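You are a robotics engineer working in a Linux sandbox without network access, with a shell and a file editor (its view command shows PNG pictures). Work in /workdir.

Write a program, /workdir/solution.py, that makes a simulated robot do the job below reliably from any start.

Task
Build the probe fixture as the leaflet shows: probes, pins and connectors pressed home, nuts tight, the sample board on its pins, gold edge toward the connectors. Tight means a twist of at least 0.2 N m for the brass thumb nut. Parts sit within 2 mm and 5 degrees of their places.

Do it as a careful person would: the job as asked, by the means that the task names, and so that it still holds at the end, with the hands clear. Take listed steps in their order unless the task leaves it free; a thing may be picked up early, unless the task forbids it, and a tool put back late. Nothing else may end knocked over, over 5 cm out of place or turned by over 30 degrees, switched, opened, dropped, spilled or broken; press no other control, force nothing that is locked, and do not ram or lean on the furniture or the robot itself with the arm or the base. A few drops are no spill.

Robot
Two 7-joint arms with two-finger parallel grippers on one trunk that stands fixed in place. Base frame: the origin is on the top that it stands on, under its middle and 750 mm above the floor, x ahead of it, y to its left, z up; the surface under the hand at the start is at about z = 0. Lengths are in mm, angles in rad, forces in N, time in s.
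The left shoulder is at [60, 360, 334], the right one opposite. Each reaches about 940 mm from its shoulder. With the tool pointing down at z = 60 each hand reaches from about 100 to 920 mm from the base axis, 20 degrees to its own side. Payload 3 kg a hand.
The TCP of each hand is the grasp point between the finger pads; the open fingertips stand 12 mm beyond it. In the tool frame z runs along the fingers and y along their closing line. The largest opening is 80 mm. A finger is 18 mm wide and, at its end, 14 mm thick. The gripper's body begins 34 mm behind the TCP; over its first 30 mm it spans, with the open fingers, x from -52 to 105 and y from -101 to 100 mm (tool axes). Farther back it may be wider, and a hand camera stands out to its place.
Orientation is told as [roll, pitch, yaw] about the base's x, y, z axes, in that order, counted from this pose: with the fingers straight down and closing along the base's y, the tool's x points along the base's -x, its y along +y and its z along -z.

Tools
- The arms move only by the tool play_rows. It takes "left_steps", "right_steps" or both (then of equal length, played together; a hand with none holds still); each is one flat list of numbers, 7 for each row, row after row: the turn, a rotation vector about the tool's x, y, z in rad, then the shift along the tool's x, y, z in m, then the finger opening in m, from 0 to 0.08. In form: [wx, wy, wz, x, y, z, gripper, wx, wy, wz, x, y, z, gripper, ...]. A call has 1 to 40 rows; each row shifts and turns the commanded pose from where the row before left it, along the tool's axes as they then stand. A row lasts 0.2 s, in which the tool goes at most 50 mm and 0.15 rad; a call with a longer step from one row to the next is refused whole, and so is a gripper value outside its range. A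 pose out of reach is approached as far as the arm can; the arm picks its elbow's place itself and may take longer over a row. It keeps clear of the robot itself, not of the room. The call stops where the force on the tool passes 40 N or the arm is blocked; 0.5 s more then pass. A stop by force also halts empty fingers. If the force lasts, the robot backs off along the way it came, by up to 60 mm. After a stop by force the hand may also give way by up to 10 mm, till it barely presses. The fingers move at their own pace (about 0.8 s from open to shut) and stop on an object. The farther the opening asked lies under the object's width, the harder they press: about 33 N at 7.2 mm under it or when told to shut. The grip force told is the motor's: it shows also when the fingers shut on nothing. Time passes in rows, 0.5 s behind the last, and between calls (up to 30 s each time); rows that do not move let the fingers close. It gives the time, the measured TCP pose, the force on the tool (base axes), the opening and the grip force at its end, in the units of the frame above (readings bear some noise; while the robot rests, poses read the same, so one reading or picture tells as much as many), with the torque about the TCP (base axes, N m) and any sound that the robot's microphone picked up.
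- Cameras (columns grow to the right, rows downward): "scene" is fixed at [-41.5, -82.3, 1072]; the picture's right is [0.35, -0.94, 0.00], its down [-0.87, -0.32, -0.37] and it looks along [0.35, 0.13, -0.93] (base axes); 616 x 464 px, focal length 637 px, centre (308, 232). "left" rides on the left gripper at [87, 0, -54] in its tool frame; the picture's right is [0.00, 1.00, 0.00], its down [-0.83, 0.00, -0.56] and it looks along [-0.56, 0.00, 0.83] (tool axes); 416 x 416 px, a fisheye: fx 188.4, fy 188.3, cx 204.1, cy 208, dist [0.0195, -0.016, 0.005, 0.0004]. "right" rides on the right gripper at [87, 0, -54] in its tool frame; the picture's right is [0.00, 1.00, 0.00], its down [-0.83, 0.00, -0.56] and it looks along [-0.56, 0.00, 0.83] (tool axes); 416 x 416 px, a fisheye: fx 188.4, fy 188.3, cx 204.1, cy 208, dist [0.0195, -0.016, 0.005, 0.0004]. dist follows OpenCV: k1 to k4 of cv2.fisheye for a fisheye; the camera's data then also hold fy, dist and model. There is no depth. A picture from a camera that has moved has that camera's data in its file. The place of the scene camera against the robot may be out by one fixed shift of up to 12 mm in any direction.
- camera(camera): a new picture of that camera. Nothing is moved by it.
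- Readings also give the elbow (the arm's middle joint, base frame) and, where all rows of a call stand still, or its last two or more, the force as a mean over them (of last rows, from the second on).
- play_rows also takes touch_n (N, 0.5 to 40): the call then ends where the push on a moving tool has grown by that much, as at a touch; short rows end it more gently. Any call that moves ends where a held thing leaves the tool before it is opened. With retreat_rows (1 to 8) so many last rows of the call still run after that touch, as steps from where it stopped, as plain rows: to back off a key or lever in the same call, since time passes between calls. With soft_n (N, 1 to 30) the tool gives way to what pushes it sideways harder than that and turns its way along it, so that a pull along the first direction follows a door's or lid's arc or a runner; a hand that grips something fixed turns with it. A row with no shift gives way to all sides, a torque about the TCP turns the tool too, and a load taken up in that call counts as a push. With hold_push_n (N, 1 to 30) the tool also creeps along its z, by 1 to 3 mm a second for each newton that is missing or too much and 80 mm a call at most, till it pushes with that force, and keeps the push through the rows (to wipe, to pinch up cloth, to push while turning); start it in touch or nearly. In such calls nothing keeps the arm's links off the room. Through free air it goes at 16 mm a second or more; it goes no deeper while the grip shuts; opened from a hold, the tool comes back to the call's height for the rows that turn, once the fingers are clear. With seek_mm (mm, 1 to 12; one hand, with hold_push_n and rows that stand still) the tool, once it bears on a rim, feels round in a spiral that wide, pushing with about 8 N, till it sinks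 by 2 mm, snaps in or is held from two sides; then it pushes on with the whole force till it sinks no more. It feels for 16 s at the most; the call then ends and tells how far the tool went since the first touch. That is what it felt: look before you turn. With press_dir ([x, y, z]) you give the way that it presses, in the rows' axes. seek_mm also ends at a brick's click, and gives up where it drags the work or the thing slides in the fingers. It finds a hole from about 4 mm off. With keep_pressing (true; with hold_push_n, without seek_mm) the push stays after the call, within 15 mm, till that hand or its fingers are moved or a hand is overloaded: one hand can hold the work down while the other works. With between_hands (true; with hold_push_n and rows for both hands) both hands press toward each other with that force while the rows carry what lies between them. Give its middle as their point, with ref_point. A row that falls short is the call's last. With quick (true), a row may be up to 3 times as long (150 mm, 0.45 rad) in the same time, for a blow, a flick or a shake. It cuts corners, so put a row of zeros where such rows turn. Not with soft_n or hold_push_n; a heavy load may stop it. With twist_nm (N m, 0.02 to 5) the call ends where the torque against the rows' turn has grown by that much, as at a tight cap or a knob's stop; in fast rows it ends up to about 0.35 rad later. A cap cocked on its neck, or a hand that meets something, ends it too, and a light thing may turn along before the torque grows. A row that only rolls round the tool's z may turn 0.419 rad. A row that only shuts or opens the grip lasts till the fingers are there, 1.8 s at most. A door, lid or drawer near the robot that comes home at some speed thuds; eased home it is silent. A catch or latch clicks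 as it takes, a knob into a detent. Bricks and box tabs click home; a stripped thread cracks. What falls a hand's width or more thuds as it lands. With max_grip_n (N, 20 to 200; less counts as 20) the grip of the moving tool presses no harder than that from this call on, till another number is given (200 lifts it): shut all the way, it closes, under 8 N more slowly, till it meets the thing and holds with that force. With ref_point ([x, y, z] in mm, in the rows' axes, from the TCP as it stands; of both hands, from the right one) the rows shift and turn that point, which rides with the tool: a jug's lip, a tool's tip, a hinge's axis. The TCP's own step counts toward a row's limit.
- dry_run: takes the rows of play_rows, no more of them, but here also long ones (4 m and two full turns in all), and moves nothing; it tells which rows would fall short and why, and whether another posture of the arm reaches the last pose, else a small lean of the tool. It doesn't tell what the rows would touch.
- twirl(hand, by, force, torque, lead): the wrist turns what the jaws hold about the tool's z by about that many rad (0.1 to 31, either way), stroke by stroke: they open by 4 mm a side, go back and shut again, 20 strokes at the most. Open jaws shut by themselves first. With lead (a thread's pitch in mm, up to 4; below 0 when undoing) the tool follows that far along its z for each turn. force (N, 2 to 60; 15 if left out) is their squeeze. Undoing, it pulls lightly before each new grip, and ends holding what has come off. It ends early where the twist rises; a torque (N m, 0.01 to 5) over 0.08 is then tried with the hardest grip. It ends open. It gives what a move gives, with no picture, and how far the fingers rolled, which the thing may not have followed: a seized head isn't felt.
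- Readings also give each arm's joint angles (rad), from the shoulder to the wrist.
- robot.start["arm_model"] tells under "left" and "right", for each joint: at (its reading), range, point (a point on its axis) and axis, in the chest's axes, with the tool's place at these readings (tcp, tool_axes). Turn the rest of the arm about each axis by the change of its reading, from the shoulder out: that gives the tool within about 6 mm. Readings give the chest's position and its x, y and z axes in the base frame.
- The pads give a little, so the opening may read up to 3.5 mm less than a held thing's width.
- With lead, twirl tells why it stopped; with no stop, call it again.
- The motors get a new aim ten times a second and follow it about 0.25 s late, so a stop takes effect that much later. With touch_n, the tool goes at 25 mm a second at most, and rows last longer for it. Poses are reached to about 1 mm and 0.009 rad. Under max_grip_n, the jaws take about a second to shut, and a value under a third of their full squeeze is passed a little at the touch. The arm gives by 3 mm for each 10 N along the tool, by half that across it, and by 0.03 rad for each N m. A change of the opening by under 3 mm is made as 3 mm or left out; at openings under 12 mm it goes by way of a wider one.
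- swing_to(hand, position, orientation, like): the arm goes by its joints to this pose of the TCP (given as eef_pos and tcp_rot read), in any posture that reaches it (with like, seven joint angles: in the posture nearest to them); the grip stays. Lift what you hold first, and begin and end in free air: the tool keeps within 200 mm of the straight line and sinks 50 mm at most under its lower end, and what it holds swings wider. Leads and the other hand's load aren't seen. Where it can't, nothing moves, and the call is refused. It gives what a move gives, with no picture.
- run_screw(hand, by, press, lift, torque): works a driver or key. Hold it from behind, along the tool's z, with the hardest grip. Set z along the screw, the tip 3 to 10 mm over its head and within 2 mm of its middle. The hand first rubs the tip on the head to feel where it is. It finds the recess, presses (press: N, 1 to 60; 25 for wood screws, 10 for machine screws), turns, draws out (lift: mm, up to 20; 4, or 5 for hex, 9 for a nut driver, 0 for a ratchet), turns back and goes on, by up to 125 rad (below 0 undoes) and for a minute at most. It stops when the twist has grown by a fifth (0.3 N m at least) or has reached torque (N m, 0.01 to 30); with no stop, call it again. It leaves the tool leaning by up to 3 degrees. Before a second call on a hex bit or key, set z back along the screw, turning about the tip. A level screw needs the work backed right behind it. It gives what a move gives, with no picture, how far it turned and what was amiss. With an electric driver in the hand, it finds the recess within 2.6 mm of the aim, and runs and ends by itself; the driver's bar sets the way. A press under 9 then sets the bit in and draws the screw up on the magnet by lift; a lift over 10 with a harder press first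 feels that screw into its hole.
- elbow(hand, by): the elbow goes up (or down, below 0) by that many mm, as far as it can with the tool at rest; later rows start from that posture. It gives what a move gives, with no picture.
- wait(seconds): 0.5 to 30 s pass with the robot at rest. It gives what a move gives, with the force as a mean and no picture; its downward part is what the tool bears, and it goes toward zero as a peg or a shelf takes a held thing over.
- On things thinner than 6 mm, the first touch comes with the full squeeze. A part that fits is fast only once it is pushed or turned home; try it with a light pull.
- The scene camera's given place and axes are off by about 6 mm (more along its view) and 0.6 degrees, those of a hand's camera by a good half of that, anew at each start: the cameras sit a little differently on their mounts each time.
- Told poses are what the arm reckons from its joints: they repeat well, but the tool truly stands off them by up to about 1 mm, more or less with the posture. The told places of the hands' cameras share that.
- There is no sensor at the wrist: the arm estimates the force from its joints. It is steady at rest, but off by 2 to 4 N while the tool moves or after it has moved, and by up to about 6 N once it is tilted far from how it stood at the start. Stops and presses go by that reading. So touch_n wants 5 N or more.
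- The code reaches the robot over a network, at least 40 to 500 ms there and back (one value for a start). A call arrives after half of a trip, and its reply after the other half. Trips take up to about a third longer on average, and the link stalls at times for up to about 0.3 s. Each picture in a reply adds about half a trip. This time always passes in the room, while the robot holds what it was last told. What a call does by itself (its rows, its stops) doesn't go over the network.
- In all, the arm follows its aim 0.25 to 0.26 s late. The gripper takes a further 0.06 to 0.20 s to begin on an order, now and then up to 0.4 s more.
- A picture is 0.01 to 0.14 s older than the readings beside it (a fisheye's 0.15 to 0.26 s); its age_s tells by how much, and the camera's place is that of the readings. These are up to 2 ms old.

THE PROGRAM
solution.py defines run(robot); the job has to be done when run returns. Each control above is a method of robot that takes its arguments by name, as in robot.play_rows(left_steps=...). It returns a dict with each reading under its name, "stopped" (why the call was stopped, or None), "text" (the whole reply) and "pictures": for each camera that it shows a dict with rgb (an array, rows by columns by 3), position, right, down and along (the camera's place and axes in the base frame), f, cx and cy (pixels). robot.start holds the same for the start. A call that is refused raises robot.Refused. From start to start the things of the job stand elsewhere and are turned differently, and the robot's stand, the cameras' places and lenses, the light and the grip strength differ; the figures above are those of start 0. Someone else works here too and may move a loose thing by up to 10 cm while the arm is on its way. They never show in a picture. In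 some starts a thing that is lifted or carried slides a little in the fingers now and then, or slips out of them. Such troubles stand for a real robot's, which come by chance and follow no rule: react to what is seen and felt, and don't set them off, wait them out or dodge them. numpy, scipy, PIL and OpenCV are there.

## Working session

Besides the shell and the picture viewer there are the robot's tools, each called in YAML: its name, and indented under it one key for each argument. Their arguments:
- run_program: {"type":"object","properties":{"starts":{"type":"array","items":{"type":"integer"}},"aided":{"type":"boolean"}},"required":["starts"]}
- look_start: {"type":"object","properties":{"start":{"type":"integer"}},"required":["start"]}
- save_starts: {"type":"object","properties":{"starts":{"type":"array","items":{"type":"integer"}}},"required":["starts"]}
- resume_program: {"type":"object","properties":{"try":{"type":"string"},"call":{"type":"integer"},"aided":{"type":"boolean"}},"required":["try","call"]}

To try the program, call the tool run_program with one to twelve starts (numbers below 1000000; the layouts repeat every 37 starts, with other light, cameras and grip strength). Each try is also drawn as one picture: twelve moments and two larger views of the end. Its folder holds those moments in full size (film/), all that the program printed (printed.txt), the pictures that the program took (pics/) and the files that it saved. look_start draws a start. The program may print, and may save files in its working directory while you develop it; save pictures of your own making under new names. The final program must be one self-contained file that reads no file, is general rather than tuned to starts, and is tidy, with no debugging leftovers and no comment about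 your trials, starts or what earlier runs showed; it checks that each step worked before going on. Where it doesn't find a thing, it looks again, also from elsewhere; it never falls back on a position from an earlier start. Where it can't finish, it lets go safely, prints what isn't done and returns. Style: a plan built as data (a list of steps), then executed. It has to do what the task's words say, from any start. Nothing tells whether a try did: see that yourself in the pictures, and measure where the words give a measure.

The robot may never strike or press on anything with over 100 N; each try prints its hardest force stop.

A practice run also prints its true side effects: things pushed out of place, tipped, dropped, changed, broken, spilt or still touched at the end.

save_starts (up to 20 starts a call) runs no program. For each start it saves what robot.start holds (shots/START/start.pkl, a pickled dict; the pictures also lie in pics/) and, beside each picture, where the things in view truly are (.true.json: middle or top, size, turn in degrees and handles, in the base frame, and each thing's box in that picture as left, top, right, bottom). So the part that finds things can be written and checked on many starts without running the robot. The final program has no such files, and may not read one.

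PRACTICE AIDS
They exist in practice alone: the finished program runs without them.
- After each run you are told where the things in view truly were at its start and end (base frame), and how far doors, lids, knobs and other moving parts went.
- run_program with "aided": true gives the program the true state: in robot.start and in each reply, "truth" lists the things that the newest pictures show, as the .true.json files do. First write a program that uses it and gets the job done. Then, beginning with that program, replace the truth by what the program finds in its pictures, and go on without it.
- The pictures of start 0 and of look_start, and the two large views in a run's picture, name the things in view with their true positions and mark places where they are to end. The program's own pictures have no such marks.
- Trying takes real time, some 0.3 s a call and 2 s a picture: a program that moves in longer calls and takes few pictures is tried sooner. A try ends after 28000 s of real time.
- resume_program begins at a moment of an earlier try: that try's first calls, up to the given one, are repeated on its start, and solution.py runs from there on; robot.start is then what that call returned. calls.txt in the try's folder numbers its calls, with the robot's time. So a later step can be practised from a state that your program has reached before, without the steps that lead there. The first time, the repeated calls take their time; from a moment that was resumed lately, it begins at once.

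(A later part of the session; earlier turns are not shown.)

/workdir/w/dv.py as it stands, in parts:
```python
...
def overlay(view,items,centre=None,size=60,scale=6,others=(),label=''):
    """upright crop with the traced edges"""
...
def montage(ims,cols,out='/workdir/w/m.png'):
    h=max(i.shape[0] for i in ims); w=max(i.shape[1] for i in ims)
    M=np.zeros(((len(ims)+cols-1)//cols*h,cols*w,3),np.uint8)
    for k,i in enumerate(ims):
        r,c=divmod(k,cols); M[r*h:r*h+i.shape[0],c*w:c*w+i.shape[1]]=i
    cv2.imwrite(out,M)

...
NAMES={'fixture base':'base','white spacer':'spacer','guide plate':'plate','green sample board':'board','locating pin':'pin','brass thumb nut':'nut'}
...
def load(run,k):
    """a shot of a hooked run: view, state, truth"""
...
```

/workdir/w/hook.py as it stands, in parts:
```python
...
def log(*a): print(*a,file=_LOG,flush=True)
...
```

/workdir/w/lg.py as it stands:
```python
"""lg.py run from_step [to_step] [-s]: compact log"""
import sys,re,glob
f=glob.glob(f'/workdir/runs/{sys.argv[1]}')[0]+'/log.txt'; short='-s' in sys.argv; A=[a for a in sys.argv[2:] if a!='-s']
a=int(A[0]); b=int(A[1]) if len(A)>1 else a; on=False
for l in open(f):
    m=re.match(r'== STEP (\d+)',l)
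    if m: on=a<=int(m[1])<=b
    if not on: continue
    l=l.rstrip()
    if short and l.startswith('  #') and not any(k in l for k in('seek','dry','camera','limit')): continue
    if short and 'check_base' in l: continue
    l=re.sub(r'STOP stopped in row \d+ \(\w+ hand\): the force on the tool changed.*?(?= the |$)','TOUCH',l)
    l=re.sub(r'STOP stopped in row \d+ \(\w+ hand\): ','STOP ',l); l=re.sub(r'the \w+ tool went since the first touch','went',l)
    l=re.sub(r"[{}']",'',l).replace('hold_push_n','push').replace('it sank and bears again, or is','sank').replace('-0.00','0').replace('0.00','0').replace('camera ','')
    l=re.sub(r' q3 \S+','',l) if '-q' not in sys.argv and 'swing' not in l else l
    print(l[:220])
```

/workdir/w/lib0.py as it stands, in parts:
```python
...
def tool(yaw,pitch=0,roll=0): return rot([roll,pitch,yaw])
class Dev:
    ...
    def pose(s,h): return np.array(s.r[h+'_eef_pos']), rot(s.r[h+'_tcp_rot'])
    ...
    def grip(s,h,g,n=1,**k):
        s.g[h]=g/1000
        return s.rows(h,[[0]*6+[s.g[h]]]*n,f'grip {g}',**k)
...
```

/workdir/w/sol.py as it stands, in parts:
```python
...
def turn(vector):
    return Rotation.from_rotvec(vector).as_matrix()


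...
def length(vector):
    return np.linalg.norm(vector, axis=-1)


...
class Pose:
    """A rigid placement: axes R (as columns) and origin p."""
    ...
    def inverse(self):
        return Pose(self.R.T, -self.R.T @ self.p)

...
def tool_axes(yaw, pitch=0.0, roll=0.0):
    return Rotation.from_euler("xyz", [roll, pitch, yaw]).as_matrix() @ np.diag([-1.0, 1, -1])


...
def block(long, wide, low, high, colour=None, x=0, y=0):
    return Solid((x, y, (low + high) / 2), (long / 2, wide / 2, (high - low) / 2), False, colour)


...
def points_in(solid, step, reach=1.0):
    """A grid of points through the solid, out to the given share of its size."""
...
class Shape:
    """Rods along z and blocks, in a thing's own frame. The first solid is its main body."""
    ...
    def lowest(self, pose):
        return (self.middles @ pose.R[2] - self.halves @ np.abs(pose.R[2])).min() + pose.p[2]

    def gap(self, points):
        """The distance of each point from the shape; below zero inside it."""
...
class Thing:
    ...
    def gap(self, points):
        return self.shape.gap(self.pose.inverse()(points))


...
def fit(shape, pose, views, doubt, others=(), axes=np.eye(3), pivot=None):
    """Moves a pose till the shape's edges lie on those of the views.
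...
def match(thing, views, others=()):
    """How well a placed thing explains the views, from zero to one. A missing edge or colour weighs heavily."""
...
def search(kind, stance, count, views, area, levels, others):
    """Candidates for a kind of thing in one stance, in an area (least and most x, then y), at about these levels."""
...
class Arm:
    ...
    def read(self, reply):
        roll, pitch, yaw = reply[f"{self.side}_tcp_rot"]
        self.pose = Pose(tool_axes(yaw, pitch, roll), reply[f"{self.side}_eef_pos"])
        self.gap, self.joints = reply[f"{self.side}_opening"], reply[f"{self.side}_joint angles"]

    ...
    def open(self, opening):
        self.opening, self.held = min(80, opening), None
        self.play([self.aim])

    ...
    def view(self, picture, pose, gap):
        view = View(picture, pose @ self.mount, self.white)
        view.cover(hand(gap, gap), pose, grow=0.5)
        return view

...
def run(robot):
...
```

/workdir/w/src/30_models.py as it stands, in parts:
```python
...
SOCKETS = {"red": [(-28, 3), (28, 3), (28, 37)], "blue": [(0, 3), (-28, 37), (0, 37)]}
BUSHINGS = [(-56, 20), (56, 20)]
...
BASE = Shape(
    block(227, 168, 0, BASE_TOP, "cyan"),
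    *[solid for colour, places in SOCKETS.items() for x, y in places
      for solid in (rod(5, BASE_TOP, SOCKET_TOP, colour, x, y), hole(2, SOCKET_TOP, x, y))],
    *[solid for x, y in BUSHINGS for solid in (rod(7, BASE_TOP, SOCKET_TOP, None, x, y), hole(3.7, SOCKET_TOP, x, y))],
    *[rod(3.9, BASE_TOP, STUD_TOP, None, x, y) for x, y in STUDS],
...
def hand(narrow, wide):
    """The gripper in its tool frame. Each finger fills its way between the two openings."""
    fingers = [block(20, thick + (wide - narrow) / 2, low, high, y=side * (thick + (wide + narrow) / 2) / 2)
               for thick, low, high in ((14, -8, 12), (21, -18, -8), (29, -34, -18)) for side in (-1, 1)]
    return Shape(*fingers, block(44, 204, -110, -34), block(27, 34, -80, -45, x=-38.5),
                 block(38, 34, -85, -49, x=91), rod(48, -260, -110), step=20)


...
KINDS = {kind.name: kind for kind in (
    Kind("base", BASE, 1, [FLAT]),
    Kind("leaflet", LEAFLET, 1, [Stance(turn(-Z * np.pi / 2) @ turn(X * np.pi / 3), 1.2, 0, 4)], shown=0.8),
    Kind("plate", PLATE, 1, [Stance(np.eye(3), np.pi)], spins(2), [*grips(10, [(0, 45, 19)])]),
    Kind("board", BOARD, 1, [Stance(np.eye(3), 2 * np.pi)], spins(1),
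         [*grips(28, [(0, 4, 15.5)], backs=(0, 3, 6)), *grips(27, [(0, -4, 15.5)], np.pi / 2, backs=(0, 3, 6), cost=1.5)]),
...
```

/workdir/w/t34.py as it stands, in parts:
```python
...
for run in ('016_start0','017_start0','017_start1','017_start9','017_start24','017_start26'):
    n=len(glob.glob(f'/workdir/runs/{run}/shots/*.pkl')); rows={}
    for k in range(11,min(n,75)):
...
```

```bash
cd /workdir/w; cat > pk.py <<'EOF'
"""pk.py run...: touch heights over the final snapped height"""
import sys,re,glob,numpy as np
for f in sorted(sum([glob.glob(f'/workdir/runs/{a}/log.txt') for a in sys.argv[1:]],[])):
    print(f.split('/')[-2])
    for blk in open(f).read().split('== STEP ')[1:]:
        name=blk.split('\n')[0]
        if not re.search('probe|pin|connector',name): continue
        T=[];hz=[];on=False;out=''
        for l in blk.split('\n'):
            if l.startswith('WAY'): on=False; way=re.search(r'\| (\w) c\S+ g(\S+) w\d+ t(\d+)[^|]*$',l)
            if l.startswith('HOLD'): on=True; hz.append(float(re.search(r'tcp in part \(\S+?,\S+?,(\S+?)\)',l)[1]))
            if 'MISHAP' in l: out+=' M'; T=[]
            m=re.search(r"#\d+ \d+s(?: cpu\d+)? \w \d+r (\{.*?\}) \((\S+?),(\S+?),(\S+?)\)",l)
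            if m and on:
                k='t' if 'touch' in m[1] else 's' if 'seek' in m[1] else 'p'; T.append((k,np.array([float(m[i]) for i in(2,3,4)]),'snap' in l))
        if T and any(t[2] for t in T):
            e=T[-1][1]; seat=37 if 'conn' in name else 36
            print(f"  {name.split()[0]:>2} {name.split()[3][:5]:5} {way[1] if way else ''} g{way[2] if way else ''} t{way[3] if way else ''} est-z {hz[-1]-(e[2]-seat):+.1f} (z {hz[-1]:.1f}):",' '.join(f"{k}{p[2]-e[2]:.1f}[{np.hypot(*(p-e)[:2]):.1f}]{'*' if s else ''}" for k,p,s in T),out)
        else: print('  ',name[:40],'no snap',out)
EOF
python3 pk.py '019*'
```

```text
019_start0
   1 red   l g0.0 t0 est-z -0.3 (z 24.3): t6.9[0.6] p0.0[0.0]* 
   2 red   l g0.6 t0 est-z -0.4 (z 26.0): t10.2[0.5] t6.5[0.5] p0.0[0.0]* 
   3 red   l g0.0 t0 est-z -0.6 (z 23.5): t6.1[0.4] p0.0[0.0]* 
   4 blue  r g0.0 t0 est-z -0.4 (z 24.1): t6.5[0.5] p0.0[0.0]* 
   5 blue  l g0.0 t0 est-z -2.9 (z 20.5): t10.5[1.2] t10.3[2.7] t8.3[1.3] t10.8[4.1] t10.5[0.9] t6.5[1.3] s4.3[0.9] t9.9[1.6] t10.0[2.7] t9.5[0.4] t9.9[4.2] t8.5[0.3] t8.9[0.2] s0.0[0.0]* 
   6 blue  l g1.2 t0 est-z -1.2 (z 28.3): t9.7[0.6] t6.8[0.5] p0.0[0.0]* 
   7 pin   l g0.0 t0 est-z +0.1 (z 36.2): t6.2[0.7] p0.0[0.0]* 
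   8 pin   l g0.0 t0 est-z +0.2 (z 35.8): t6.8[0.8] p0.0[0.0]* 
   9 grey  l g1.4 t0 est-z -0.8 (z 27.2): t6.3[0.3] p0.0[0.0]* 
  10 green r g0.8 t0 est-z +0.3 (z 29.1): t8.6[2.0] t7.4[0.4] t7.7[1.1] t7.3[0.4] p0.0[0.0]* 
019_start1
   1 red   r g0.6 t0 est-z +3.7 (z 26.4): t11.6[1.2] p5.3[0.8] s0.0[0.0]*  M
   2 red   l g0.6 t0 est-z +1.0 (z 26.8): t8.2[0.5] p0.0[0.0]* 
   3 red   r g1.2 t0 est-z -0.4 (z 29.3): t204.9[158.7] t6.9[1.0] p0.0[0.0]* 
   4 blue  r g0.0 t0 est-z +0.2 (z 23.5): t6.8[0.4] p0.0[0.0]* 
   5 blue  r g0.0 t0 est-z +1.8 (z 25.5): t11.3[1.1] t11.4[1.5] t11.6[2.5] t7.6[2.0] p4.0[1.3] s0.0[0.0]* 
   6 blue  l g1.2 t0 est-z -0.3 (z 29.2): t9.4[0.5] t9.0[1.3] t10.8[1.4] t8.1[2.1] t10.7[1.9] t8.7[2.5] s0.0[0.0]* 
   7 pin   l g0.0 t0 est-z +4.7 (z 36.6): t11.8[0.8] p0.0[0.0]* 
   8 pin   l g0.0 t0 est-z +3.0 (z 37.1): t10.3[1.0] p0.0[0.0]* 
   9 grey  r g0.0 t0 est-z -0.6 (z 26.3): t7.1[0.2] t7.1[0.1] t8.1[1.4] t7.9[1.2] t7.8[1.9] t7.0[0.1] s0.0[0.0]* 
  10 green r g0.7 t0 est-z -0.6 (z 24.5): t9.1[0.6] t9.0[0.8] t8.7[0.5] t8.9[1.4] t8.7[2.7] t8.4[0.9] s3.9[0.8] t7.3[0.3] t7.1[0.5] t7.9[0.9] t8.0[1.2] t8.0[2.8] t6.9[0.4] s0.0[0.0]* 
019_start24
   1 red   r g0.0 t0 est-z -1.4 (z 23.2): t6.4[0.5] p0.0[0.0]* 
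   2 red   l g0.6 t0 est-z -1.1 (z 25.7): t7.6[0.2] p0.0[0.0]* 
   3 red   l g0.0 t0 est-z -0.1 (z 23.5): t10.2[0.8] t9.2[0.1] t9.8[1.3] t10.2[1.5] t9.9[2.9] t10.0[0.3] s0.0[0.0]* 
   4 blue  l g0.6 t0 est-z -0.2 (z 25.8): t8.9[0.4] t8.1[0.5] t7.4[0.1] p0.0[0.0]*  M
   5 blue  r g0.6 t0 est-z +2.1 (z 26.9): t10.6[0.4] t11.0[1.2] t12.9[0.7] t11.0[1.5] t13.0[1.6] t13.0[0.8] s0.0[0.0]* 
   6 put the blue probe at (0, 37) after ca no snap 
019_start3
   1 red   l g0.0 t0 est-z -1.0 (z 23.5): t6.1[0.0] p0.0[0.0]* 
   2 red   l g0.6 t0 est-z -0.3 (z 26.0): t6.6[0.1] p0.0[0.0]* 
   3 red   l g0.6 t0 est-z +0.0 (z 26.8): t9.5[0.2] t7.9[0.4] p0.0[0.0]* 
   4 blue  r g0.0 t0 est-z -0.2 (z 24.4): t7.6[0.1] t9.9[0.5] t9.8[0.4] t10.0[2.1] t10.0[1.8] t6.4[0.4] s0.0[0.0]* 
   5 blue  l g0.0 t0 est-z -1.1 (z 23.7): t9.7[0.5] t6.0[0.3] p0.0[0.0]* 
   6 blue  l g1.2 t0 est-z -0.5 (z 29.6): t6.3[0.1] p0.0[0.0]* 
   7 pin   l g0.0 t0 est-z +0.3 (z 35.4): t6.1[0.6] p0.0[0.0]* 
   8 pin   l g0.0 t0 est-z -0.4 (z 35.7): t5.4[0.7] p0.0[0.0]* 
   9 grey  r g0.8 t0 est-z -0.5 (z 27.5): t8.5[1.5] t8.1[0.9] t8.2[1.7] t8.0[1.2] t8.2[2.8] t8.3[0.6] s0.0[0.0]* 
  10 green r g0.0 t0 est-z -0.6 (z 25.1): t7.0[0.9] t6.7[0.3] t8.0[2.1] t7.7[1.0] t7.8[2.9] t7.5[0.6] s0.0[0.0]* 
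```

```bash
cd /workdir; python3 w/lg.py 019_start3 9 14 -s | grep -v "check_seat\|shot" | cut -c1-200 | head -70;  python3 w/lg.py 019_start24 4 6 -s | grep -v "check_seat" | cut -c1-200 | head -70
```

```text
== STEP 9 put the grey connector at (-45, -66) after call 230 at 507s
WAY 1.8 grey connector (392.3,-114.1,21.6) t0.0 y-94.9 | r c0.7 g0.8 w13 t0 z36 play13 | r c0.4 g0.8 w13 t0 z65 play7
   grasp: grey connector 0.45 (391.9,-114.4,21.5) t0.1 y85.7 TRUE (392,-114,21) t0 y85
HOLD (375.7,149.7,146.1) t0.1 y157.9 TRUE (376,151,146) t0 y158 tcp in part (-0.5,-0.2,27.8) lean (-0.0,-0.3) best 0.45
HOLD (376.2,148.9,68.6) t0.4 y157.3 TRUE (376,150,68) t0 y157 tcp in part (-0.1,-0.2,27.5) lean (-0.1,-0.6) best 0.40
  #256 565s r 8r push: 26, seek_mm: 3 (374.8,148.5,65.0) (-0.03,0,2.75) F (2,-1,4) Mz-0.16 o12.2 g38 q7 -1.27 STOP it sank and bears again, or i went: [-0.4, -0.7, -6.1] heard: snap
== STEP 10 put the green connector at (45, -66) after call 259 at 568s
WAY 1.4 green connector (427.5,-180.8,25.5) t0.0 y-89.8 | r c0.4 g0.0 w13 t0 z37 play13 | r c1.0 g0.0 w13 t0 z62 play7
   grasp: green connector 0.67 (427.2,-180.5,25.5) t0.1 y89.1
HOLD (291.6,183.5,149.0) t0.3 y157.3 TRUE (292,184,149) t0 y-22 tcp in part (-0.7,-0.1,25.3) lean (0.1,0.2) best 0.55
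HOLD (292.3,183.7,68.6) t0.7 y157.5 TRUE (292,184,68) t0 y-22 tcp in part (-0.6,-0.2,25.1) lean (0.3,-0.4) best 0.52
  #286 618s r 8r push: 26, seek_mm: 3 (292.1,183.5,62.7) (0,0,2.75) F (0,-1,3) Mz0.22 o12.3 g38 q7 -1.39 STOP it sank and bears again, or i went: [0.5, -0.5, -7.2] heard: snap
== STEP 11 put the spacer at (-86, -18) after call 289 at 621s
WAY 0.5 spacer (408.5,-222.3,22.6) t0.0 y-5.1 | r c0.3 g0.0 w17 t0 z35 play13 | r c0.2 g0.0 w17 t0 z62 play7
   grasp: spacer 0.70 (407.3,-222.8,22.8) t0.1 y25.2 TRUE (408,-222,22) t0 y178
HOLD (394.9,88.5,145.8) t0.1 y52.3 TRUE (395,90,145) t1 y-155 tcp in part (0.1,-0.0,28.3) lean (-0.0,0.0) best 0.30
HOLD (395.1,88.7,101.2) t0.1 y52.3 TRUE (395,90,101) t1 y-155 tcp in part (0.1,-0.1,28.4) lean (-0.0,0.0) best 0.32
== STEP 12 put the spacer at (86, 58) after call 309 at 660s
WAY 0.3 spacer (447.8,-224.5,23.0) t0.0 y6.3 | r c0.1 g0.0 w17 t0 z35 play13 | r c0.2 g0.0 w17 t0 z62 play7
   grasp: spacer 0.45 (446.7,-225.9,22.9) t0.2 y82.5 TRUE (447,-225,22) t0 y169
HOLD (207.7,85.1,147.9) t0.3 y172.4 TRUE (207,86,147) t1 y-100 tcp in part (-0.1,0.1,27.0) lean (0.0,0.0) best 0.43
HOLD (206.1,85.2,101.7) t0.3 y172.4 TRUE (205,86,101) t1 y-100 tcp in part (-0.1,0.1,27.0) lean (0.0,0.0) best 0.35
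== STEP 13 put the spacer at (86, -18) after call 326 at 690s
WAY 7.7 spacer (468.7,-114.5,10.1) t90.0 y0.0 | l c0.3 g2.2 w17 t0 z14 play13 | r c0.1 g0.7 w17 t0 z65 play7 HANDOVER
   grasp: spacer 0.82 (468.9,-115.0,10.0) t90.1 y-178.8 TRUE (468,-115,8) t90 y90
DO hand_over
HOLD (349.8,-8.7,263.0) t45.1 y89.8 TRUE (350,-10,262) t135 y180 tcp in part (4.4,-0.2,6.3) lean (0.0,90.0) best 0.15
HOLD (237.1,154.5,144.2) t0.2 y-52.6 TRUE (237,154,145) t180 y-142 tcp in part (0.4,-0.1,30.2) lean (-0.0,0.0) best 0.48
HOLD (236.6,154.6,102.3) t0.2 y-52.6 TRUE (237,154,103) t180 y-142 tcp in part (0.4,-0.1,30.2) lean (0.0,0.0) best 0.31
  #356 795s r 8r push: 8, seek_mm: 3 (235.6,155.3,63.9) (0,0.02,2.22) F (2,-1,1) Mz-0.09 o16.0 g37 q7 -0.60 STOP it sank and bears again, or i went: [-1.0, 0.6, -43.9]
== STEP 14 put the spacer at (-86, 58) after call 359 at 799s
WAY 18.1 spacer (69.6,-275.6,17.7) t71.6 y48.9 | l c12.4 g3.9 w17 t29 z26 play13 | l c1.7 g3.9 w17 t45 z67 play7
  #361 822s dry left hand would fall short: row 10, 11, 12 (row 10: the arm would meet the other arm; short by 4.0 mm and 0.017 rad; no clear posture reaches the last pose from here)
MISHAP the left arm doesnt reach the place in that posture
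WAY 25.8 spacer (69.6,-275.6,17.7) t71.6 y-171.5 | r c21.5 g3.1 w17 t43 z25 play13 | r c1.2 g3.1 w17 t30 z68 play7
  #362 822s cpu14 dry right hand would fall short: row 5, 6, 7, 8, 9, 10 (row 5: joint 2, 4 at its end (1 is at the shoulder); short by 74.0 mm and 0.122 rad; no clear posture reaches the last pose fr
MISHAP the right arm doesnt reach the place in that posture
WAY 28.1 spacer (69.6,-275.6,17.7) t71.6 y8.5 | l c22.4 g3.9 w17 t29 z26 play13 | l c1.7 g3.9 w17 t45 z67 play7
  #363 822s cpu19 dry left hand would fall short: row 10, 11, 12 (row 10: the arm would meet the other arm; short by 4.0 mm and 0.017 rad; no clear posture reaches the last pose from here)
MISHAP the left arm doesnt reach the place in that posture
== STEP 4 put the blue probe at (0, 3) after call 135 at 262s
WAY 1.6 blue probe (243.1,-109.4,32.0) t0.0 y-91.2 | l c0.6 g0.0 w11 t0 z34 play13 | l c0.9 g0.0 w11 t0 z61 play7
  #138 266s left shot 30
   grasp: blue probe 0.57 (243.3,-108.7,31.9) t0.0 y73.6 TRUE (243,-110,32) t0 y-90
MISHAP the blue probe slipped out of the fingers
DO hunt
  #147 280s left shot 31
  #150 285s left shot 32
NOTE blue probe 0.48 (238.8,78.0,40.3) t90.0 y68.3 TRUE (239,78,39) t90 y-22
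WAY 1.8 blue probe (243.3,-159.7,31.7) t0.0 y-93.7 | l c0.2 g0.6 w11 t0 z36 play13 | l c1.0 g0.6 w11 t0 z63 play7
  #155 293s left shot 33
   grasp: blue probe 0.60 (243.0,-159.3,31.7) t0.1 y-123.8 TRUE (243,-160,32) t0 y-90
  #162 303s left shot 34
HOLD (223.7,64.6,156.7) t0.2 y-179.2 TRUE (223,64,156) t0 y-145 tcp in part (-0.1,0.0,25.8) lean (0.0,-0.0) best 0.36
  #164 305s left shot 35
HOLD (223.9,65.0,78.3) t0.1 y-179.2 TRUE (224,65,78) t0 y-145 tcp in part (-0.1,-0.0,25.8) lean (0.0,-0.0) best 0.35
  #174 320s left shot 36
== STEP 5 put the blue probe at (-28, 37) after call 174 at 320s
WAY 1.9 blue probe (288.8,-159.6,32.1) t0.0 y-92.9 | r c1.1 g0.6 w11 t0 z37 play13 | r c0.2 g0.6 w11 t0 z63 play7
  #178 336s right shot 37
   grasp: blue probe 0.61 (289.0,-160.2,32.0) t0.1 y26.9 TRUE (289,-160,32) t0 y-90
  #187 349s right shot 38
HOLD (205.1,104.5,155.2) t0.1 y105.8 TRUE (205,104,155) t0 y-11 tcp in part (-0.5,0.2,27.2) lean (-0.0,0.0) best 0.32
  #189 351s right shot 39
HOLD (205.7,103.9,76.8) t0.0 y105.3 TRUE (205,104,76) t0 y-11 tcp in part (-0.5,0.2,26.9) lean (-0.0,0.0) best 0.32
  #202 382s r 8r push: 18, seek_mm: 3 (204.9,103.3,60.8) (-0.02,0.01,1.83) F (-1,3,2) Mz0.03 o9.8 g31 q7 -0.26 STOP it sank and bears again, or i went: [-0.5, -0.7, -9.2] heard: snap
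  #205 384s right shot 40
== STEP 6 put the blue probe at (0, 37) after call 205 at 384s
END at 412s, 206 calls, 41 shots, cpu 86
```

```bash
cd /workdir; python3 w/lg.py 019_start24 4 4 | head -22; python3 w/lg.py 019_start3 0 0 -s | grep -v "shot" | cut -c1-150; cd w; cat > sh.py <<'EOF'
"""sh.py run:shot[:x,y,z[:size]] ... overlay of all known things"""
from dv import *
ims=[]
for a in sys.argv[1:]:
    a=a.split(':'); s=load(a[0],int(a[1])); T=[t for t in s.things if t.score>0]
    c=None if len(a)<3 else np.array(eval(a[2]),float); size=int(a[3]) if len(a)>3 else 80
    ims.append(overlay(s.view,[(t.shape,t.pose) for t in T if t.kind.name not in('leaflet',)] if '-n' not in a else [],c,size=size,scale=1.7 if c is None else 350/size,others=T,label=f'{a[0]} {a[1]}'))
montage(ims,2 if len(ims)<5 else 3)
EOF
OMP_NUM_THREADS=1 python3 sh.py 019_start24:32:239,78,39:90 019_start24:40:239,78,39:90
```

```text
== STEP 4 put the blue probe at (0, 3) after call 135 at 262s
WAY 1.6 blue probe (243.1,-109.4,32.0) t0.0 y-91.2 | l c0.6 g0.0 w11 t0 z34 play13 | l c0.9 g0.0 w11 t0 z61 play7
  #137 266s l 12r  (243.0,-109.2,88.5) (0,0,-1.85) F (-0,-1,1) Mz-0.03 o23.8 g0 q7 -0.40
  #138 266s left shot 30
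   grasp: blue probe 0.57 (243.3,-108.7,31.9) t0.0 y73.6 TRUE (243,-110,32) t0 y-90
  #139 268s l 2r  (243.5,-108.8,66.2) (0,0,-1.86) F (-2,-0,2) Mz0.06 o23.8 g0 q7 -0.36
  #140 270s l 5r touch_n: 6 (243.7,-108.4,33.4) (0,0,-1.86) F (-1,-0,1) Mz0.06 o23.8 g0 q7 -0.31
  #141 271s l 1r  (243.6,-108.3,33.3) (0,0,-1.86) F (-1,-0,1) Mz0.05 o9.8 g31 q7 -0.31
  #142 272s l 4r  (243.4,-108.3,63.6) (0,0,-1.86) F (-1,-0,-0) Mz-0.12 o9.8 g31 q7 -0.36
  #144 276s l 17r  (223.7,64.3,160.3) (0,0,-3.13) F (0,-2,1) Mz-0.03 o0.0 g24 q7 -2.26 STOP the held thing left the tool; heard: thud
MISHAP the blue probe slipped out of the fingers
DO hunt
  #146 280s l 7r  (212.3,64.2,109.9) (0,0,3.14) F (-1,-1,2) Mz0.10 o80.0 g0 q7 -2.19
  #147 280s left shot 31
  #149 285s l 19r  (223.1,53.5,109.9) (0,0,-1.57) F (-1,-1,1) Mz0.09 o80.0 g0 q7 -0.67
  #150 285s left shot 32
NOTE blue probe 0.48 (238.8,78.0,40.3) t90.0 y68.3 TRUE (239,78,39) t90 y-22
WAY 1.8 blue probe (243.3,-159.7,31.7) t0.0 y-93.7 | l c0.2 g0.6 w11 t0 z36 play13 | l c1.0 g0.6 w11 t0 z63 play7
  #151 288s cpu2 l 2r  (223.4,53.7,160.1) (0,0,-1.57) F (-0,-1,0) Mz-0.19 o23.9 g0 q7 -0.81
  #152 290s l swing_to hand: left, position: [223.2031740457285, 53.96438972458054, 160.0], orientation: [0.0, 0.0, -1.5707963267948966], like: [1.0806248684187898, -0.34, 0.0, 2.871, 0.459, 0.564, -0.4901714583761061] (
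  #154 293s l 11r  (242.7,-159.6,91.1) (0,0,-2.16) F (0,-1,1) Mz0.03 o23.9 g0 q7 -0.74
  #155 293s left shot 33
== STEP 0 find the parts after call 0 at 0s
NOTE base 0.61 (308.9,104.9,39.0) t0.0 y157.6 TRUE (308,106,40) t0 y158
NOTE leaflet 0.71 (648.2,206.1,102.1) t60.0 y-88.7
NOTE plate 0.53 (227.7,431.7,28.2) t0.0 y-1.1 TRUE (227,432,27) t0 y-1
NOTE board 0.52 (287.6,299.9,28.4) t0.0 y8.8 TRUE (287,301,28) t0 y8
NOTE tray 0.64 (335.5,-136.1,10.9) t0.0 y-90.1
NOTE red probe 0.46 (289.6,-60.6,31.8) t0.0 y-89.4 TRUE (289,-60,32) t0 y-90
NOTE red probe 0.53 (243.6,-160.8,31.8) t0.0 y-90.0 TRUE (243,-160,32) t0 y-90
NOTE red probe 0.47 (289.4,-160.6,31.7) t0.0 y-90.8 TRUE (289,-160,32) t0 y-90
NOTE blue probe 0.47 (243.8,-60.8,31.8) t0.0 y-89.8 TRUE (243,-60,32) t0 y-90
NOTE blue probe 0.50 (243.5,-110.7,31.8) t0.0 y-90.1 TRUE (243,-110,32) t0 y-90
NOTE blue probe 0.49 (289.3,-110.6,31.7) t0.0 y-91.4 TRUE (289,-110,32) t0 y-90
NOTE pin 0.48 (243.6,-210.8,36.4) t0.0 y-91.7 TRUE (243,-210,38) t0 y-90
NOTE pin 0.42 (289.4,-210.6,36.9) t0.0 y-88.6 TRUE (289,-210,38) t0 y-90
NOTE green connector 0.51 (427.5,-180.8,25.5) t0.0 y-89.8
NOTE nut 0.71 (335.5,-60.7,15.6) t0.0 y-10.4
NOTE nut 0.69 (335.5,-210.6,15.3) t0.0 y-4.6
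NOTE nut 0.62 (335.3,-160.4,15.4) t0.0 y3.6
NOTE nut 0.54 (335.1,-110.5,15.1) t0.0 y15.4
NOTE spacer 0.50 (408.5,-222.3,22.6) t0.0 y-5.1 TRUE (408,-222,22) t0 y178
NOTE spacer 0.47 (447.8,-224.5,23.0) t0.0 y6.3 TRUE (447,-225,22) t0 y169
NOTE spacer 0.74 (468.7,-114.5,10.1) t90.0 y0.0 TRUE (468,-115,8) t90 y90
NOTE spacer 0.50 (69.6,-275.6,17.7) t71.6 y48.9 TRUE (408,-222,22) t0 y178
DO look_closer
NOTE grey connector 0.38 (392.3,-114.1,21.6) t0.0 y-94.9 TRUE (392,-114,21) t0 y85
```

View /workdir/w/m.png

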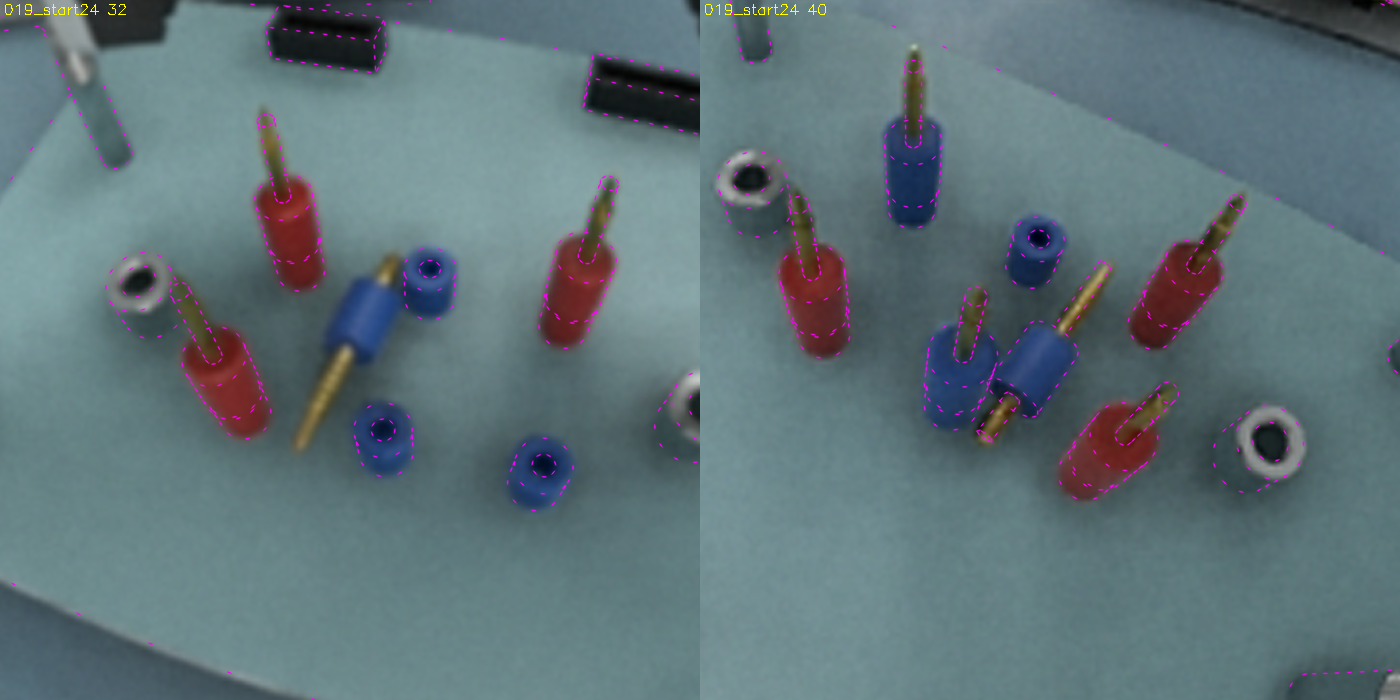

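```bash
cd /workdir/w; cat > t39.py <<'EOF'
from dv import *
rng=np.random.default_rng(1)
def fingers(narrow,wide,w=18.4):
    f=[block(w,thick+(wide-narrow)/2,low,high,y=side*(thick+(wide+narrow)/2)/2) for thick,low,high in ((14,-8,12),(21,-18,-8),(29,-34,-18)) for side in(-1,1)]
    return Shape(*f,block(44,204,-110,-34),block(27,34,-80,-45,x=-38.5),block(38,34,-85,-49,x=91),step=50)
seats=[(KINDS[f'{c} probe'],(x,y,36)) for c,P in SOCKETS.items() for x,y in P]+[(KINDS['pin'],(x,y,36)) for x,y in BUSHINGS]
def trial(kind,nseat,region,r,sets):
    T=[Thing(BASE,Pose(),KINDS['base'])]+[Thing(k.shape,Pose(p=p),k) for k,p in seats[:nseat]]
    pts=np.vstack([t.pose(np.vstack([points_in(s,3) for s in t.shape.bulk[(t.shape is BASE):]])) for t in T]); pts=pts[pts[:,2]>35.5]
    while 1:
        R=turn(rng.uniform(0,7)*Z)@turn(Y*np.pi/2); m=np.array([rng.uniform(*region[:2]),rng.uniform(*region[2:]),35+r]); po=Pose(R,m-R@kind.shape.middle)
        if kind.shape.gap(po.inverse()(pts)).min()>0: break
    pts=pts[length(pts[:,:2]-m[:2])<125]; out=[]
    for S in sets:
        best=-9
        for lev,lean,roll,skew,side,play,sh in S:
            p=po(lev*Z); yaw=Pose(R@turn(-Y*np.pi/2)).yaw
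            Rt=turn((yaw+skew)*Z)@tool_axes(0)@turn(lean*Y)@turn(roll*X); tool=Pose(Rt,p+side*Rt[:,1]); tool=tool+Rt[:,2]*((sh.lowest(tool)-36)/-Rt[2,2])
            if length(tool.p-p-side*Rt[:,1])>8.5: continue
            q=tool.inverse()(pts); q=q[(q[:,2]<16)&(abs(q[:,0])<60)]
            best=max(best,sh.gap(q).min())
            if best>1.5: break
        out.append(best)
    return out
def S(w,levels,leans,rolls=(0,),skews=(0,),sides=(0,),play=7):
    out=[]
    for k,s,ro,le,l in product(skews,sides,rolls,leans,levels):
        pl=play+2*abs(s)+(16*abs(np.sin(k))); out.append((l,np.radians(le),np.radians(ro),k,s,play,H(w,round(w+pl))))
    return out
H=lru_cache(None)(fingers)
L=(0,15,-15,30,-30,45,-45)
what=sys.argv[1]
if what=='probe': kind=KINDS['red probe']; w=11; r=5.4; lv=(17,); lv2=(17,13,21,9,25,6); ns=lambda:rng.integers(0,6); reg=(-50,50,-20,60)
if what=='pin': kind=KINDS['pin']; w=12; r=5.9; lv=(28,16); lv2=(28,22,34,16,40,10,46); ns=lambda:rng.integers(6,8); reg=(-85,85,-20,60)
if what=='spacer': kind=KINDS['spacer']; w=17.6; r=8.8; lv=(14.5,6); lv2=(14.5,10,19,6,23,2,27); ns=lambda:8; reg=(-100,100,-50,75)
sets=[S(w,lv,L),S(w,lv2,L,play=5),S(w,lv2,L,skews=(0,.3,-.3,.6,-.6),play=4)]
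A=np.array([trial(kind,ns(),reg,r,sets) for _ in range(60)])
for th in (-1,0,0.7,1.5): print(what,th,(A>th).mean(0).round(2))
EOF
(OMP_NUM_THREADS=1 timeout 550 python3 t39.py pin > o1.txt 2>&1 &) ; OMP_NUM_THREADS=1 timeout 280 python3 t39.py probe; OMP_NUM_THREADS=1 timeout 280 python3 t39.py spacer; cat o1.txt
```

```text
probe -1 [0.18 0.47 0.73]
probe 0 [0.15 0.38 0.6 ]
probe 0.7 [0.13 0.33 0.5 ]
probe 1.5 [0.12 0.28 0.47]
spacer -1 [0.42 0.75 0.93]
spacer 0 [0.28 0.48 0.83]
spacer 0.7 [0.23 0.42 0.83]
spacer 1.5 [0.18 0.35 0.78]
pin -1 [0.3  0.57 0.85]
pin 0 [0.27 0.52 0.83]
pin 0.7 [0.2  0.5  0.82]
pin 1.5 [0.18 0.42 0.75]
```

```bash
cd /workdir/w; cat > t40.py <<'EOF'
from dv import *
np.set_printoptions(precision=2,suppress=True,linewidth=220)
CZ={'red probe':23,'blue probe':23,'pin':29,'spacer':14.5,'grey connector':14.2,'green connector':14.2}
for run in sys.argv[1:]:
    last=None
    for k in range(15,len(glob.glob(f'/workdir/runs/{run}/shots/*.pkl'))):
        s=load(run,k); t=s.held
        if t is None or t.kind.name not in CZ or s.gap>30 or s.tool.R[2,2]>-.9: continue
        T=[u for u in s.truth if NAMES.get(u['name'],u['name']).split()[-1]==t.kind.name.split()[-1] and length(np.array(u['centre'])-t.middle)<25]
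        if not T: continue
        true=T[0]['centre'][2]-t.pose((0,0,CZ[t.kind.name]))[2]
        tool=s.tool; views,fing=[s.view.bare],[Thing(hand(s.grip.width+1,s.grip.width+1),tool)]; out=[]
        for slide in (0,2.5,5,-2.5,-5):
            doubt=[0,0,0,.2,.3,1] if t.kind.round else [.01,.02,.01,1,.4,1]
            po=fit(t.shape,t.pose+-slide*Z,views,doubt,fing,tool.R,tool.p); out.append((po.p[2]-t.pose.p[2],match(replace(t,pose=po),views,fing)))
        print(run[4:],k,t.kind.name[:6],f'true {true:+.1f} t{T[0]["tilt"]} |',' '.join(f'{a:+.1f}:{b:.2f}' for a,b in out))
EOF
(OMP_NUM_THREADS=1 python3 t40.py 019_start1 019_start24 > o1.txt &); OMP_NUM_THREADS=1 python3 t40.py 019_start0 019_start3; sleep 3; cat o1.txt
```

```text
start0 19 red pr true -0.1 t0 | +0.3:0.39 -2.9:0.26 -4.9:0.15 +1.5:0.33 +4.9:0.26
start0 20 red pr true -0.9 t0 | +0.2:0.39 -2.8:0.27 -4.8:0.20 +2.2:0.32 +4.7:0.24
start0 23 red pr true +0.0 t0 | +0.4:0.40 -2.7:0.23 -5.0:0.16 +1.4:0.35 +5.1:0.24
start0 24 red pr true +0.1 t0 | +0.3:0.42 -1.6:0.29 -5.3:0.20 +2.2:0.29 +4.6:0.25
start0 27 red pr true -0.5 t0 | +0.4:0.34 -3.0:0.22 -5.0:0.16 +1.7:0.30 +5.0:0.19
start0 28 red pr true -0.8 t0 | +0.1:0.41 -1.9:0.28 -5.2:0.21 +1.6:0.29 +5.4:0.22
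start0 31 blue p true -0.3 t0 | +0.1:0.37 -2.0:0.24 -5.1:0.14 +1.7:0.31 +4.6:0.18
start0 32 blue p true -0.4 t0 | +0.1:0.27 -2.6:0.22 -4.8:0.10 +2.2:0.21 +5.7:0.14
start0 35 blue p true -0.4 t0 | +0.4:0.32 -2.6:0.26 -4.8:0.18 +2.0:0.33 +4.6:0.22
start0 36 blue p true -2.5 t0 | -0.5:0.26 -1.6:0.33 -4.7:0.21 +2.3:0.18 +4.5:0.18
start0 37 blue p true -0.1 t5 | +0.8:0.27 -2.9:0.22 -5.5:0.17 +2.4:0.36 +5.6:0.22
start0 40 blue p true -0.9 t0 | +0.4:0.37 -2.8:0.23 -5.4:0.14 +1.7:0.39 +4.8:0.17
start0 41 blue p true -1.2 t0 | +0.4:0.33 -1.9:0.30 -4.6:0.26 +1.6:0.27 +5.0:0.12
start0 44 pin true -0.2 t1 | +0.2:0.34 -3.3:0.31 -5.2:0.29 +2.2:0.28 +5.1:0.20
start0 45 pin true +0.2 t1 | -0.2:0.35 -2.5:0.23 -5.2:0.24 +2.2:0.32 +4.8:0.22
start0 48 pin true -0.4 t0 | +0.2:0.42 -2.7:0.29 -4.9:0.23 +2.1:0.41 +4.7:0.25
start0 49 pin true -0.9 t0 | -0.1:0.39 -2.5:0.25 -5.1:0.22 +1.9:0.38 +5.3:0.25
start0 52 grey c true -1.1 t2 | +0.1:0.51 -1.7:0.39 -4.3:0.29 +1.5:0.46 +5.0:0.29
start0 53 grey c true -0.7 t2 | -0.0:0.46 -1.6:0.41 -4.9:0.24 +1.5:0.41 +4.7:0.28
start0 60 spacer true -1.6 t0 | -0.3:0.35 -2.5:0.20 -4.9:0.21 +2.4:0.17 +5.1:0.14
start0 61 spacer true -0.9 t0 | +0.2:0.23 -2.4:0.13 -4.8:0.13 +2.7:0.13 +4.8:0.11
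start0 64 spacer true -0.6 t0 | +0.1:0.58 -2.8:0.27 -4.3:0.23 +0.9:0.43 +4.9:0.16
start0 65 spacer true -0.6 t0 | -0.0:0.51 -2.7:0.25 -4.1:0.24 +2.6:0.19 +4.9:0.14
start0 68 spacer true -1.0 t0 | +0.1:0.46 -2.2:0.24 -4.9:0.19 +2.4:0.22 +4.7:0.14
start0 69 spacer true -0.9 t0 | -0.1:0.35 -2.3:0.20 -4.9:0.14 +2.4:0.18 +4.5:0.12
start0 72 spacer true -0.7 t0 | +0.0:0.60 -2.9:0.27 -4.9:0.26 +2.7:0.27 +4.8:0.19
start0 73 spacer true -0.3 t0 | -0.0:0.51 -3.1:0.26 -4.2:0.27 +2.2:0.22 +4.7:0.15
start3 19 red pr true -0.4 t0 | +0.9:0.34 -2.5:0.21 -4.9:0.18 +1.6:0.35 +4.7:0.20
start3 20 red pr true -0.8 t0 | -0.0:0.34 -1.4:0.29 -4.9:0.19 +2.4:0.29 +5.0:0.19
start3 23 red pr true +0.5 t0 | +0.6:0.38 -2.4:0.24 -4.6:0.17 +1.8:0.36 +5.4:0.26
start3 24 red pr true -0.9 t0 | +0.1:0.39 -3.0:0.26 -5.2:0.20 +2.3:0.27 +4.7:0.24
start3 27 red pr true +0.5 t0 | +0.3:0.38 -2.6:0.27 -4.8:0.22 +2.1:0.31 +4.7:0.22
start3 28 red pr true -0.3 t0 | +0.1:0.38 -2.9:0.28 -5.2:0.19 +2.0:0.31 +5.0:0.22
start3 31 blue p true -0.3 t0 | +0.3:0.33 -2.2:0.22 -5.1:0.17 +1.4:0.25 +4.9:0.13
start3 32 blue p true +0.0 t0 | +0.1:0.25 -1.8:0.22 -5.1:0.19 +1.5:0.21 +4.8:0.12
start3 35 blue p true -0.6 t1 | +0.6:0.26 -2.6:0.17 -4.8:0.10 +1.6:0.27 +4.6:0.16
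start3 36 blue p true -0.9 t1 | +0.4:0.30 -3.1:0.19 -5.2:0.11 +2.9:0.26 +5.5:0.19
start3 39 blue p true +0.1 t0 | +0.4:0.31 -2.2:0.16 -4.9:0.16 +1.9:0.31 +4.7:0.16
start3 40 blue p true -0.9 t0 | +0.1:0.29 -1.3:0.24 -5.2:0.22 +2.0:0.22 +5.0:0.14
start3 44 pin true +0.1 t0 | +0.8:0.37 -3.1:0.20 -4.8:0.23 +1.9:0.30 +4.6:0.23
start3 45 pin true -0.4 t0 | -0.1:0.34 -2.3:0.27 -5.3:0.23 +1.7:0.25 +4.7:0.21
start3 48 pin true -0.3 t0 | +0.5:0.31 -3.1:0.27 -4.8:0.27 +2.2:0.23 +4.6:0.18
start3 49 pin true -0.8 t0 | +0.0:0.37 -2.4:0.20 -5.3:0.17 +1.5:0.25 +4.1:0.21
start3 52 grey c true -0.4 t0 | -0.1:0.45 -2.5:0.33 -4.1:0.28 +1.4:0.36 +4.8:0.19
start3 53 grey c true -0.5 t0 | +0.3:0.40 -2.3:0.32 -4.5:0.28 +1.3:0.30 +5.5:0.23
start3 56 green  true -0.1 t0 | +0.1:0.55 -2.5:0.37 -4.6:0.35 +1.0:0.50 +5.0:0.20
start3 57 green  true -0.6 t0 | +0.1:0.52 -1.8:0.39 -4.1:0.34 +3.4:0.26 +4.6:0.20
start3 60 spacer true -0.8 t1 | -0.0:0.30 -2.4:0.16 -5.3:0.16 +2.0:0.17 +4.3:0.15
start3 61 spacer true -0.3 t1 | -0.1:0.32 -2.5:0.16 -5.0:0.16 +2.5:0.18 +4.3:0.15
start3 65 spacer true -1.3 t1 | -0.4:0.42 -0.9:0.34 -4.9:0.17 +2.2:0.19 +5.0:0.12
start3 66 spacer true -0.7 t1 | -0.1:0.36 -2.6:0.19 -5.2:0.18 +2.6:0.16 +4.7:0.13
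start3 71 spacer true +1.1 t180 | +0.2:0.48 -2.3:0.28 -5.3:0.22 +2.0:0.20 +4.9:0.17
start3 72 spacer true +0.7 t180 | +0.1:0.31 -2.5:0.19 -4.5:0.15 +2.8:0.15 +4.9:0.11
start1 19 red pr true -0.4 t0 | +0.7:0.30 -2.6:0.24 -5.0:0.17 +1.7:0.31 +5.6:0.16
start1 20 red pr true -1.9 t0 | +0.1:0.29 -2.0:0.24 -5.3:0.17 +2.6:0.19 +5.5:0.10
start1 21 red pr true +1.2 t7 | +0.7:0.29 -2.6:0.15 -4.9:0.11 +2.6:0.32 +4.3:0.35
start1 22 red pr true +0.4 t0 | +0.8:0.30 -2.3:0.26 -5.1:0.19 +2.3:0.42 +4.5:0.19
start1 26 red pr true -0.6 t0 | +0.6:0.33 -2.7:0.26 -5.1:0.18 +1.6:0.31 +4.9:0.13
start1 27 red pr true -1.0 t0 | +0.1:0.32 -1.7:0.28 -5.3:0.15 +1.8:0.25 +5.2:0.13
start1 30 red pr true -0.2 t1 | +0.5:0.41 -3.0:0.27 -4.7:0.19 +1.9:0.31 +4.2:0.25
start1 31 red pr true -0.7 t1 | +0.0:0.35 -1.7:0.27 -5.1:0.17 +1.9:0.28 +4.4:0.26
start1 36 red pr true -0.7 t0 | -0.1:0.34 -1.4:0.30 -5.6:0.19 +1.7:0.27 +5.0:0.15
start1 37 red pr true -0.0 t0 | +0.7:0.36 -2.0:0.21 -4.9:0.18 +2.0:0.32 +5.1:0.22
start1 40 blue p true -0.7 t0 | +0.2:0.30 -1.7:0.27 -5.3:0.15 +1.9:0.20 +5.5:0.12
start1 41 blue p true -1.5 t0 | -0.0:0.31 -1.9:0.24 -5.7:0.16 +3.0:0.13 +5.5:0.07
start1 44 blue p true -0.7 t1 | +0.6:0.35 -2.5:0.27 -5.0:0.15 +1.8:0.27 +5.4:0.17
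start1 45 blue p true -1.7 t1 | -0.1:0.29 -1.4:0.32 -5.3:0.16 +2.1:0.18 +5.4:0.10
start1 48 blue p true -0.3 t0 | +0.8:0.33 -1.8:0.16 -5.1:0.14 +1.8:0.30 +5.5:0.22
start1 49 blue p true -2.0 t0 | +0.1:0.23 -2.2:0.17 -5.0:0.12 +2.6:0.17 +4.8:0.18
start1 53 pin true -1.0 t0 | -0.5:0.32 -2.9:0.23 -4.8:0.19 +2.7:0.27 +4.4:0.27
start1 54 pin true -0.1 t0 | +0.0:0.28 -2.4:0.23 -4.9:0.13 +2.2:0.23 +4.8:0.20
start1 57 pin true -0.8 t0 | -0.8:0.38 -1.5:0.36 -4.9:0.24 +2.2:0.29 +4.6:0.25
start1 58 pin true -0.2 t0 | -0.1:0.35 -2.6:0.24 -5.0:0.15 +2.1:0.26 +5.2:0.21
start1 61 grey c true -1.7 t0 | -0.2:0.44 -2.0:0.34 -4.5:0.30 +0.9:0.39 +4.8:0.18
start1 62 grey c true -1.1 t0 | -0.2:0.40 -2.6:0.30 -4.1:0.27 +1.1:0.33 +5.1:0.22
start1 70 spacer true -1.3 t0 | -0.3:0.37 -2.7:0.19 -4.9:0.17 +1.9:0.17 +5.2:0.11
start1 71 spacer true -1.9 t0 | +0.1:0.37 -2.3:0.18 -4.8:0.18 +2.0:0.15 +4.3:0.12
start1 74 spacer true -1.3 t0 | -0.0:0.20 -2.6:0.12 -4.8:0.11 +2.5:0.10 +5.6:0.09
start1 75 spacer true -1.6 t0 | +0.0:0.17 -2.5:0.10 -5.0:0.08 +2.4:0.09 +5.3:0.06
start1 79 spacer true -1.4 t0 | +0.1:0.31 -3.0:0.16 -4.5:0.14 +2.7:0.16 +4.1:0.14
start1 80 spacer true -1.9 t0 | -0.1:0.23 -3.0:0.16 -4.4:0.13 +2.6:0.13 +4.0:0.10
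start1 83 spacer true -0.5 t0 | -0.0:0.36 -2.9:0.18 -4.6:0.14 +2.5:0.19 +4.9:0.13
start1 84 spacer true -0.7 t0 | -0.1:0.24 -3.1:0.13 -4.2:0.12 +2.4:0.10 +5.4:0.06
start24 19 red pr true -0.2 t0 | +0.5:0.39 -2.2:0.26 -5.1:0.23 +1.8:0.39 +4.8:0.24
start24 20 red pr true -1.8 t0 | -0.2:0.40 -1.6:0.37 -4.5:0.24 +2.2:0.22 +5.3:0.19
start24 23 red pr true +0.5 t0 | +0.7:0.38 -2.6:0.20 -4.6:0.18 +2.0:0.35 +5.2:0.22
start24 24 red pr true -1.1 t0 | +0.2:0.36 -1.3:0.30 -5.2:0.19 +1.6:0.29 +4.7:0.22
start24 27 red pr true +0.3 t0 | +0.3:0.37 -2.7:0.28 -4.8:0.21 +1.7:0.34 +4.9:0.25
start24 28 red pr true -0.4 t0 | -0.2:0.35 -2.6:0.24 -5.0:0.18 +1.6:0.30 +5.1:0.17
start24 34 blue p true -0.3 t0 | +0.4:0.39 -2.6:0.26 -5.3:0.21 +2.0:0.28 +4.8:0.16
start24 35 blue p true -0.7 t0 | +0.0:0.35 -1.9:0.25 -5.0:0.19 +2.6:0.18 +4.8:0.16
start24 38 blue p true -0.1 t0 | +0.3:0.34 -2.6:0.26 -5.4:0.18 +1.5:0.31 +4.9:0.11
start24 39 blue p true -0.9 t0 | +0.2:0.31 -1.8:0.29 -4.6:0.22 +1.5:0.27 +5.2:0.11
```

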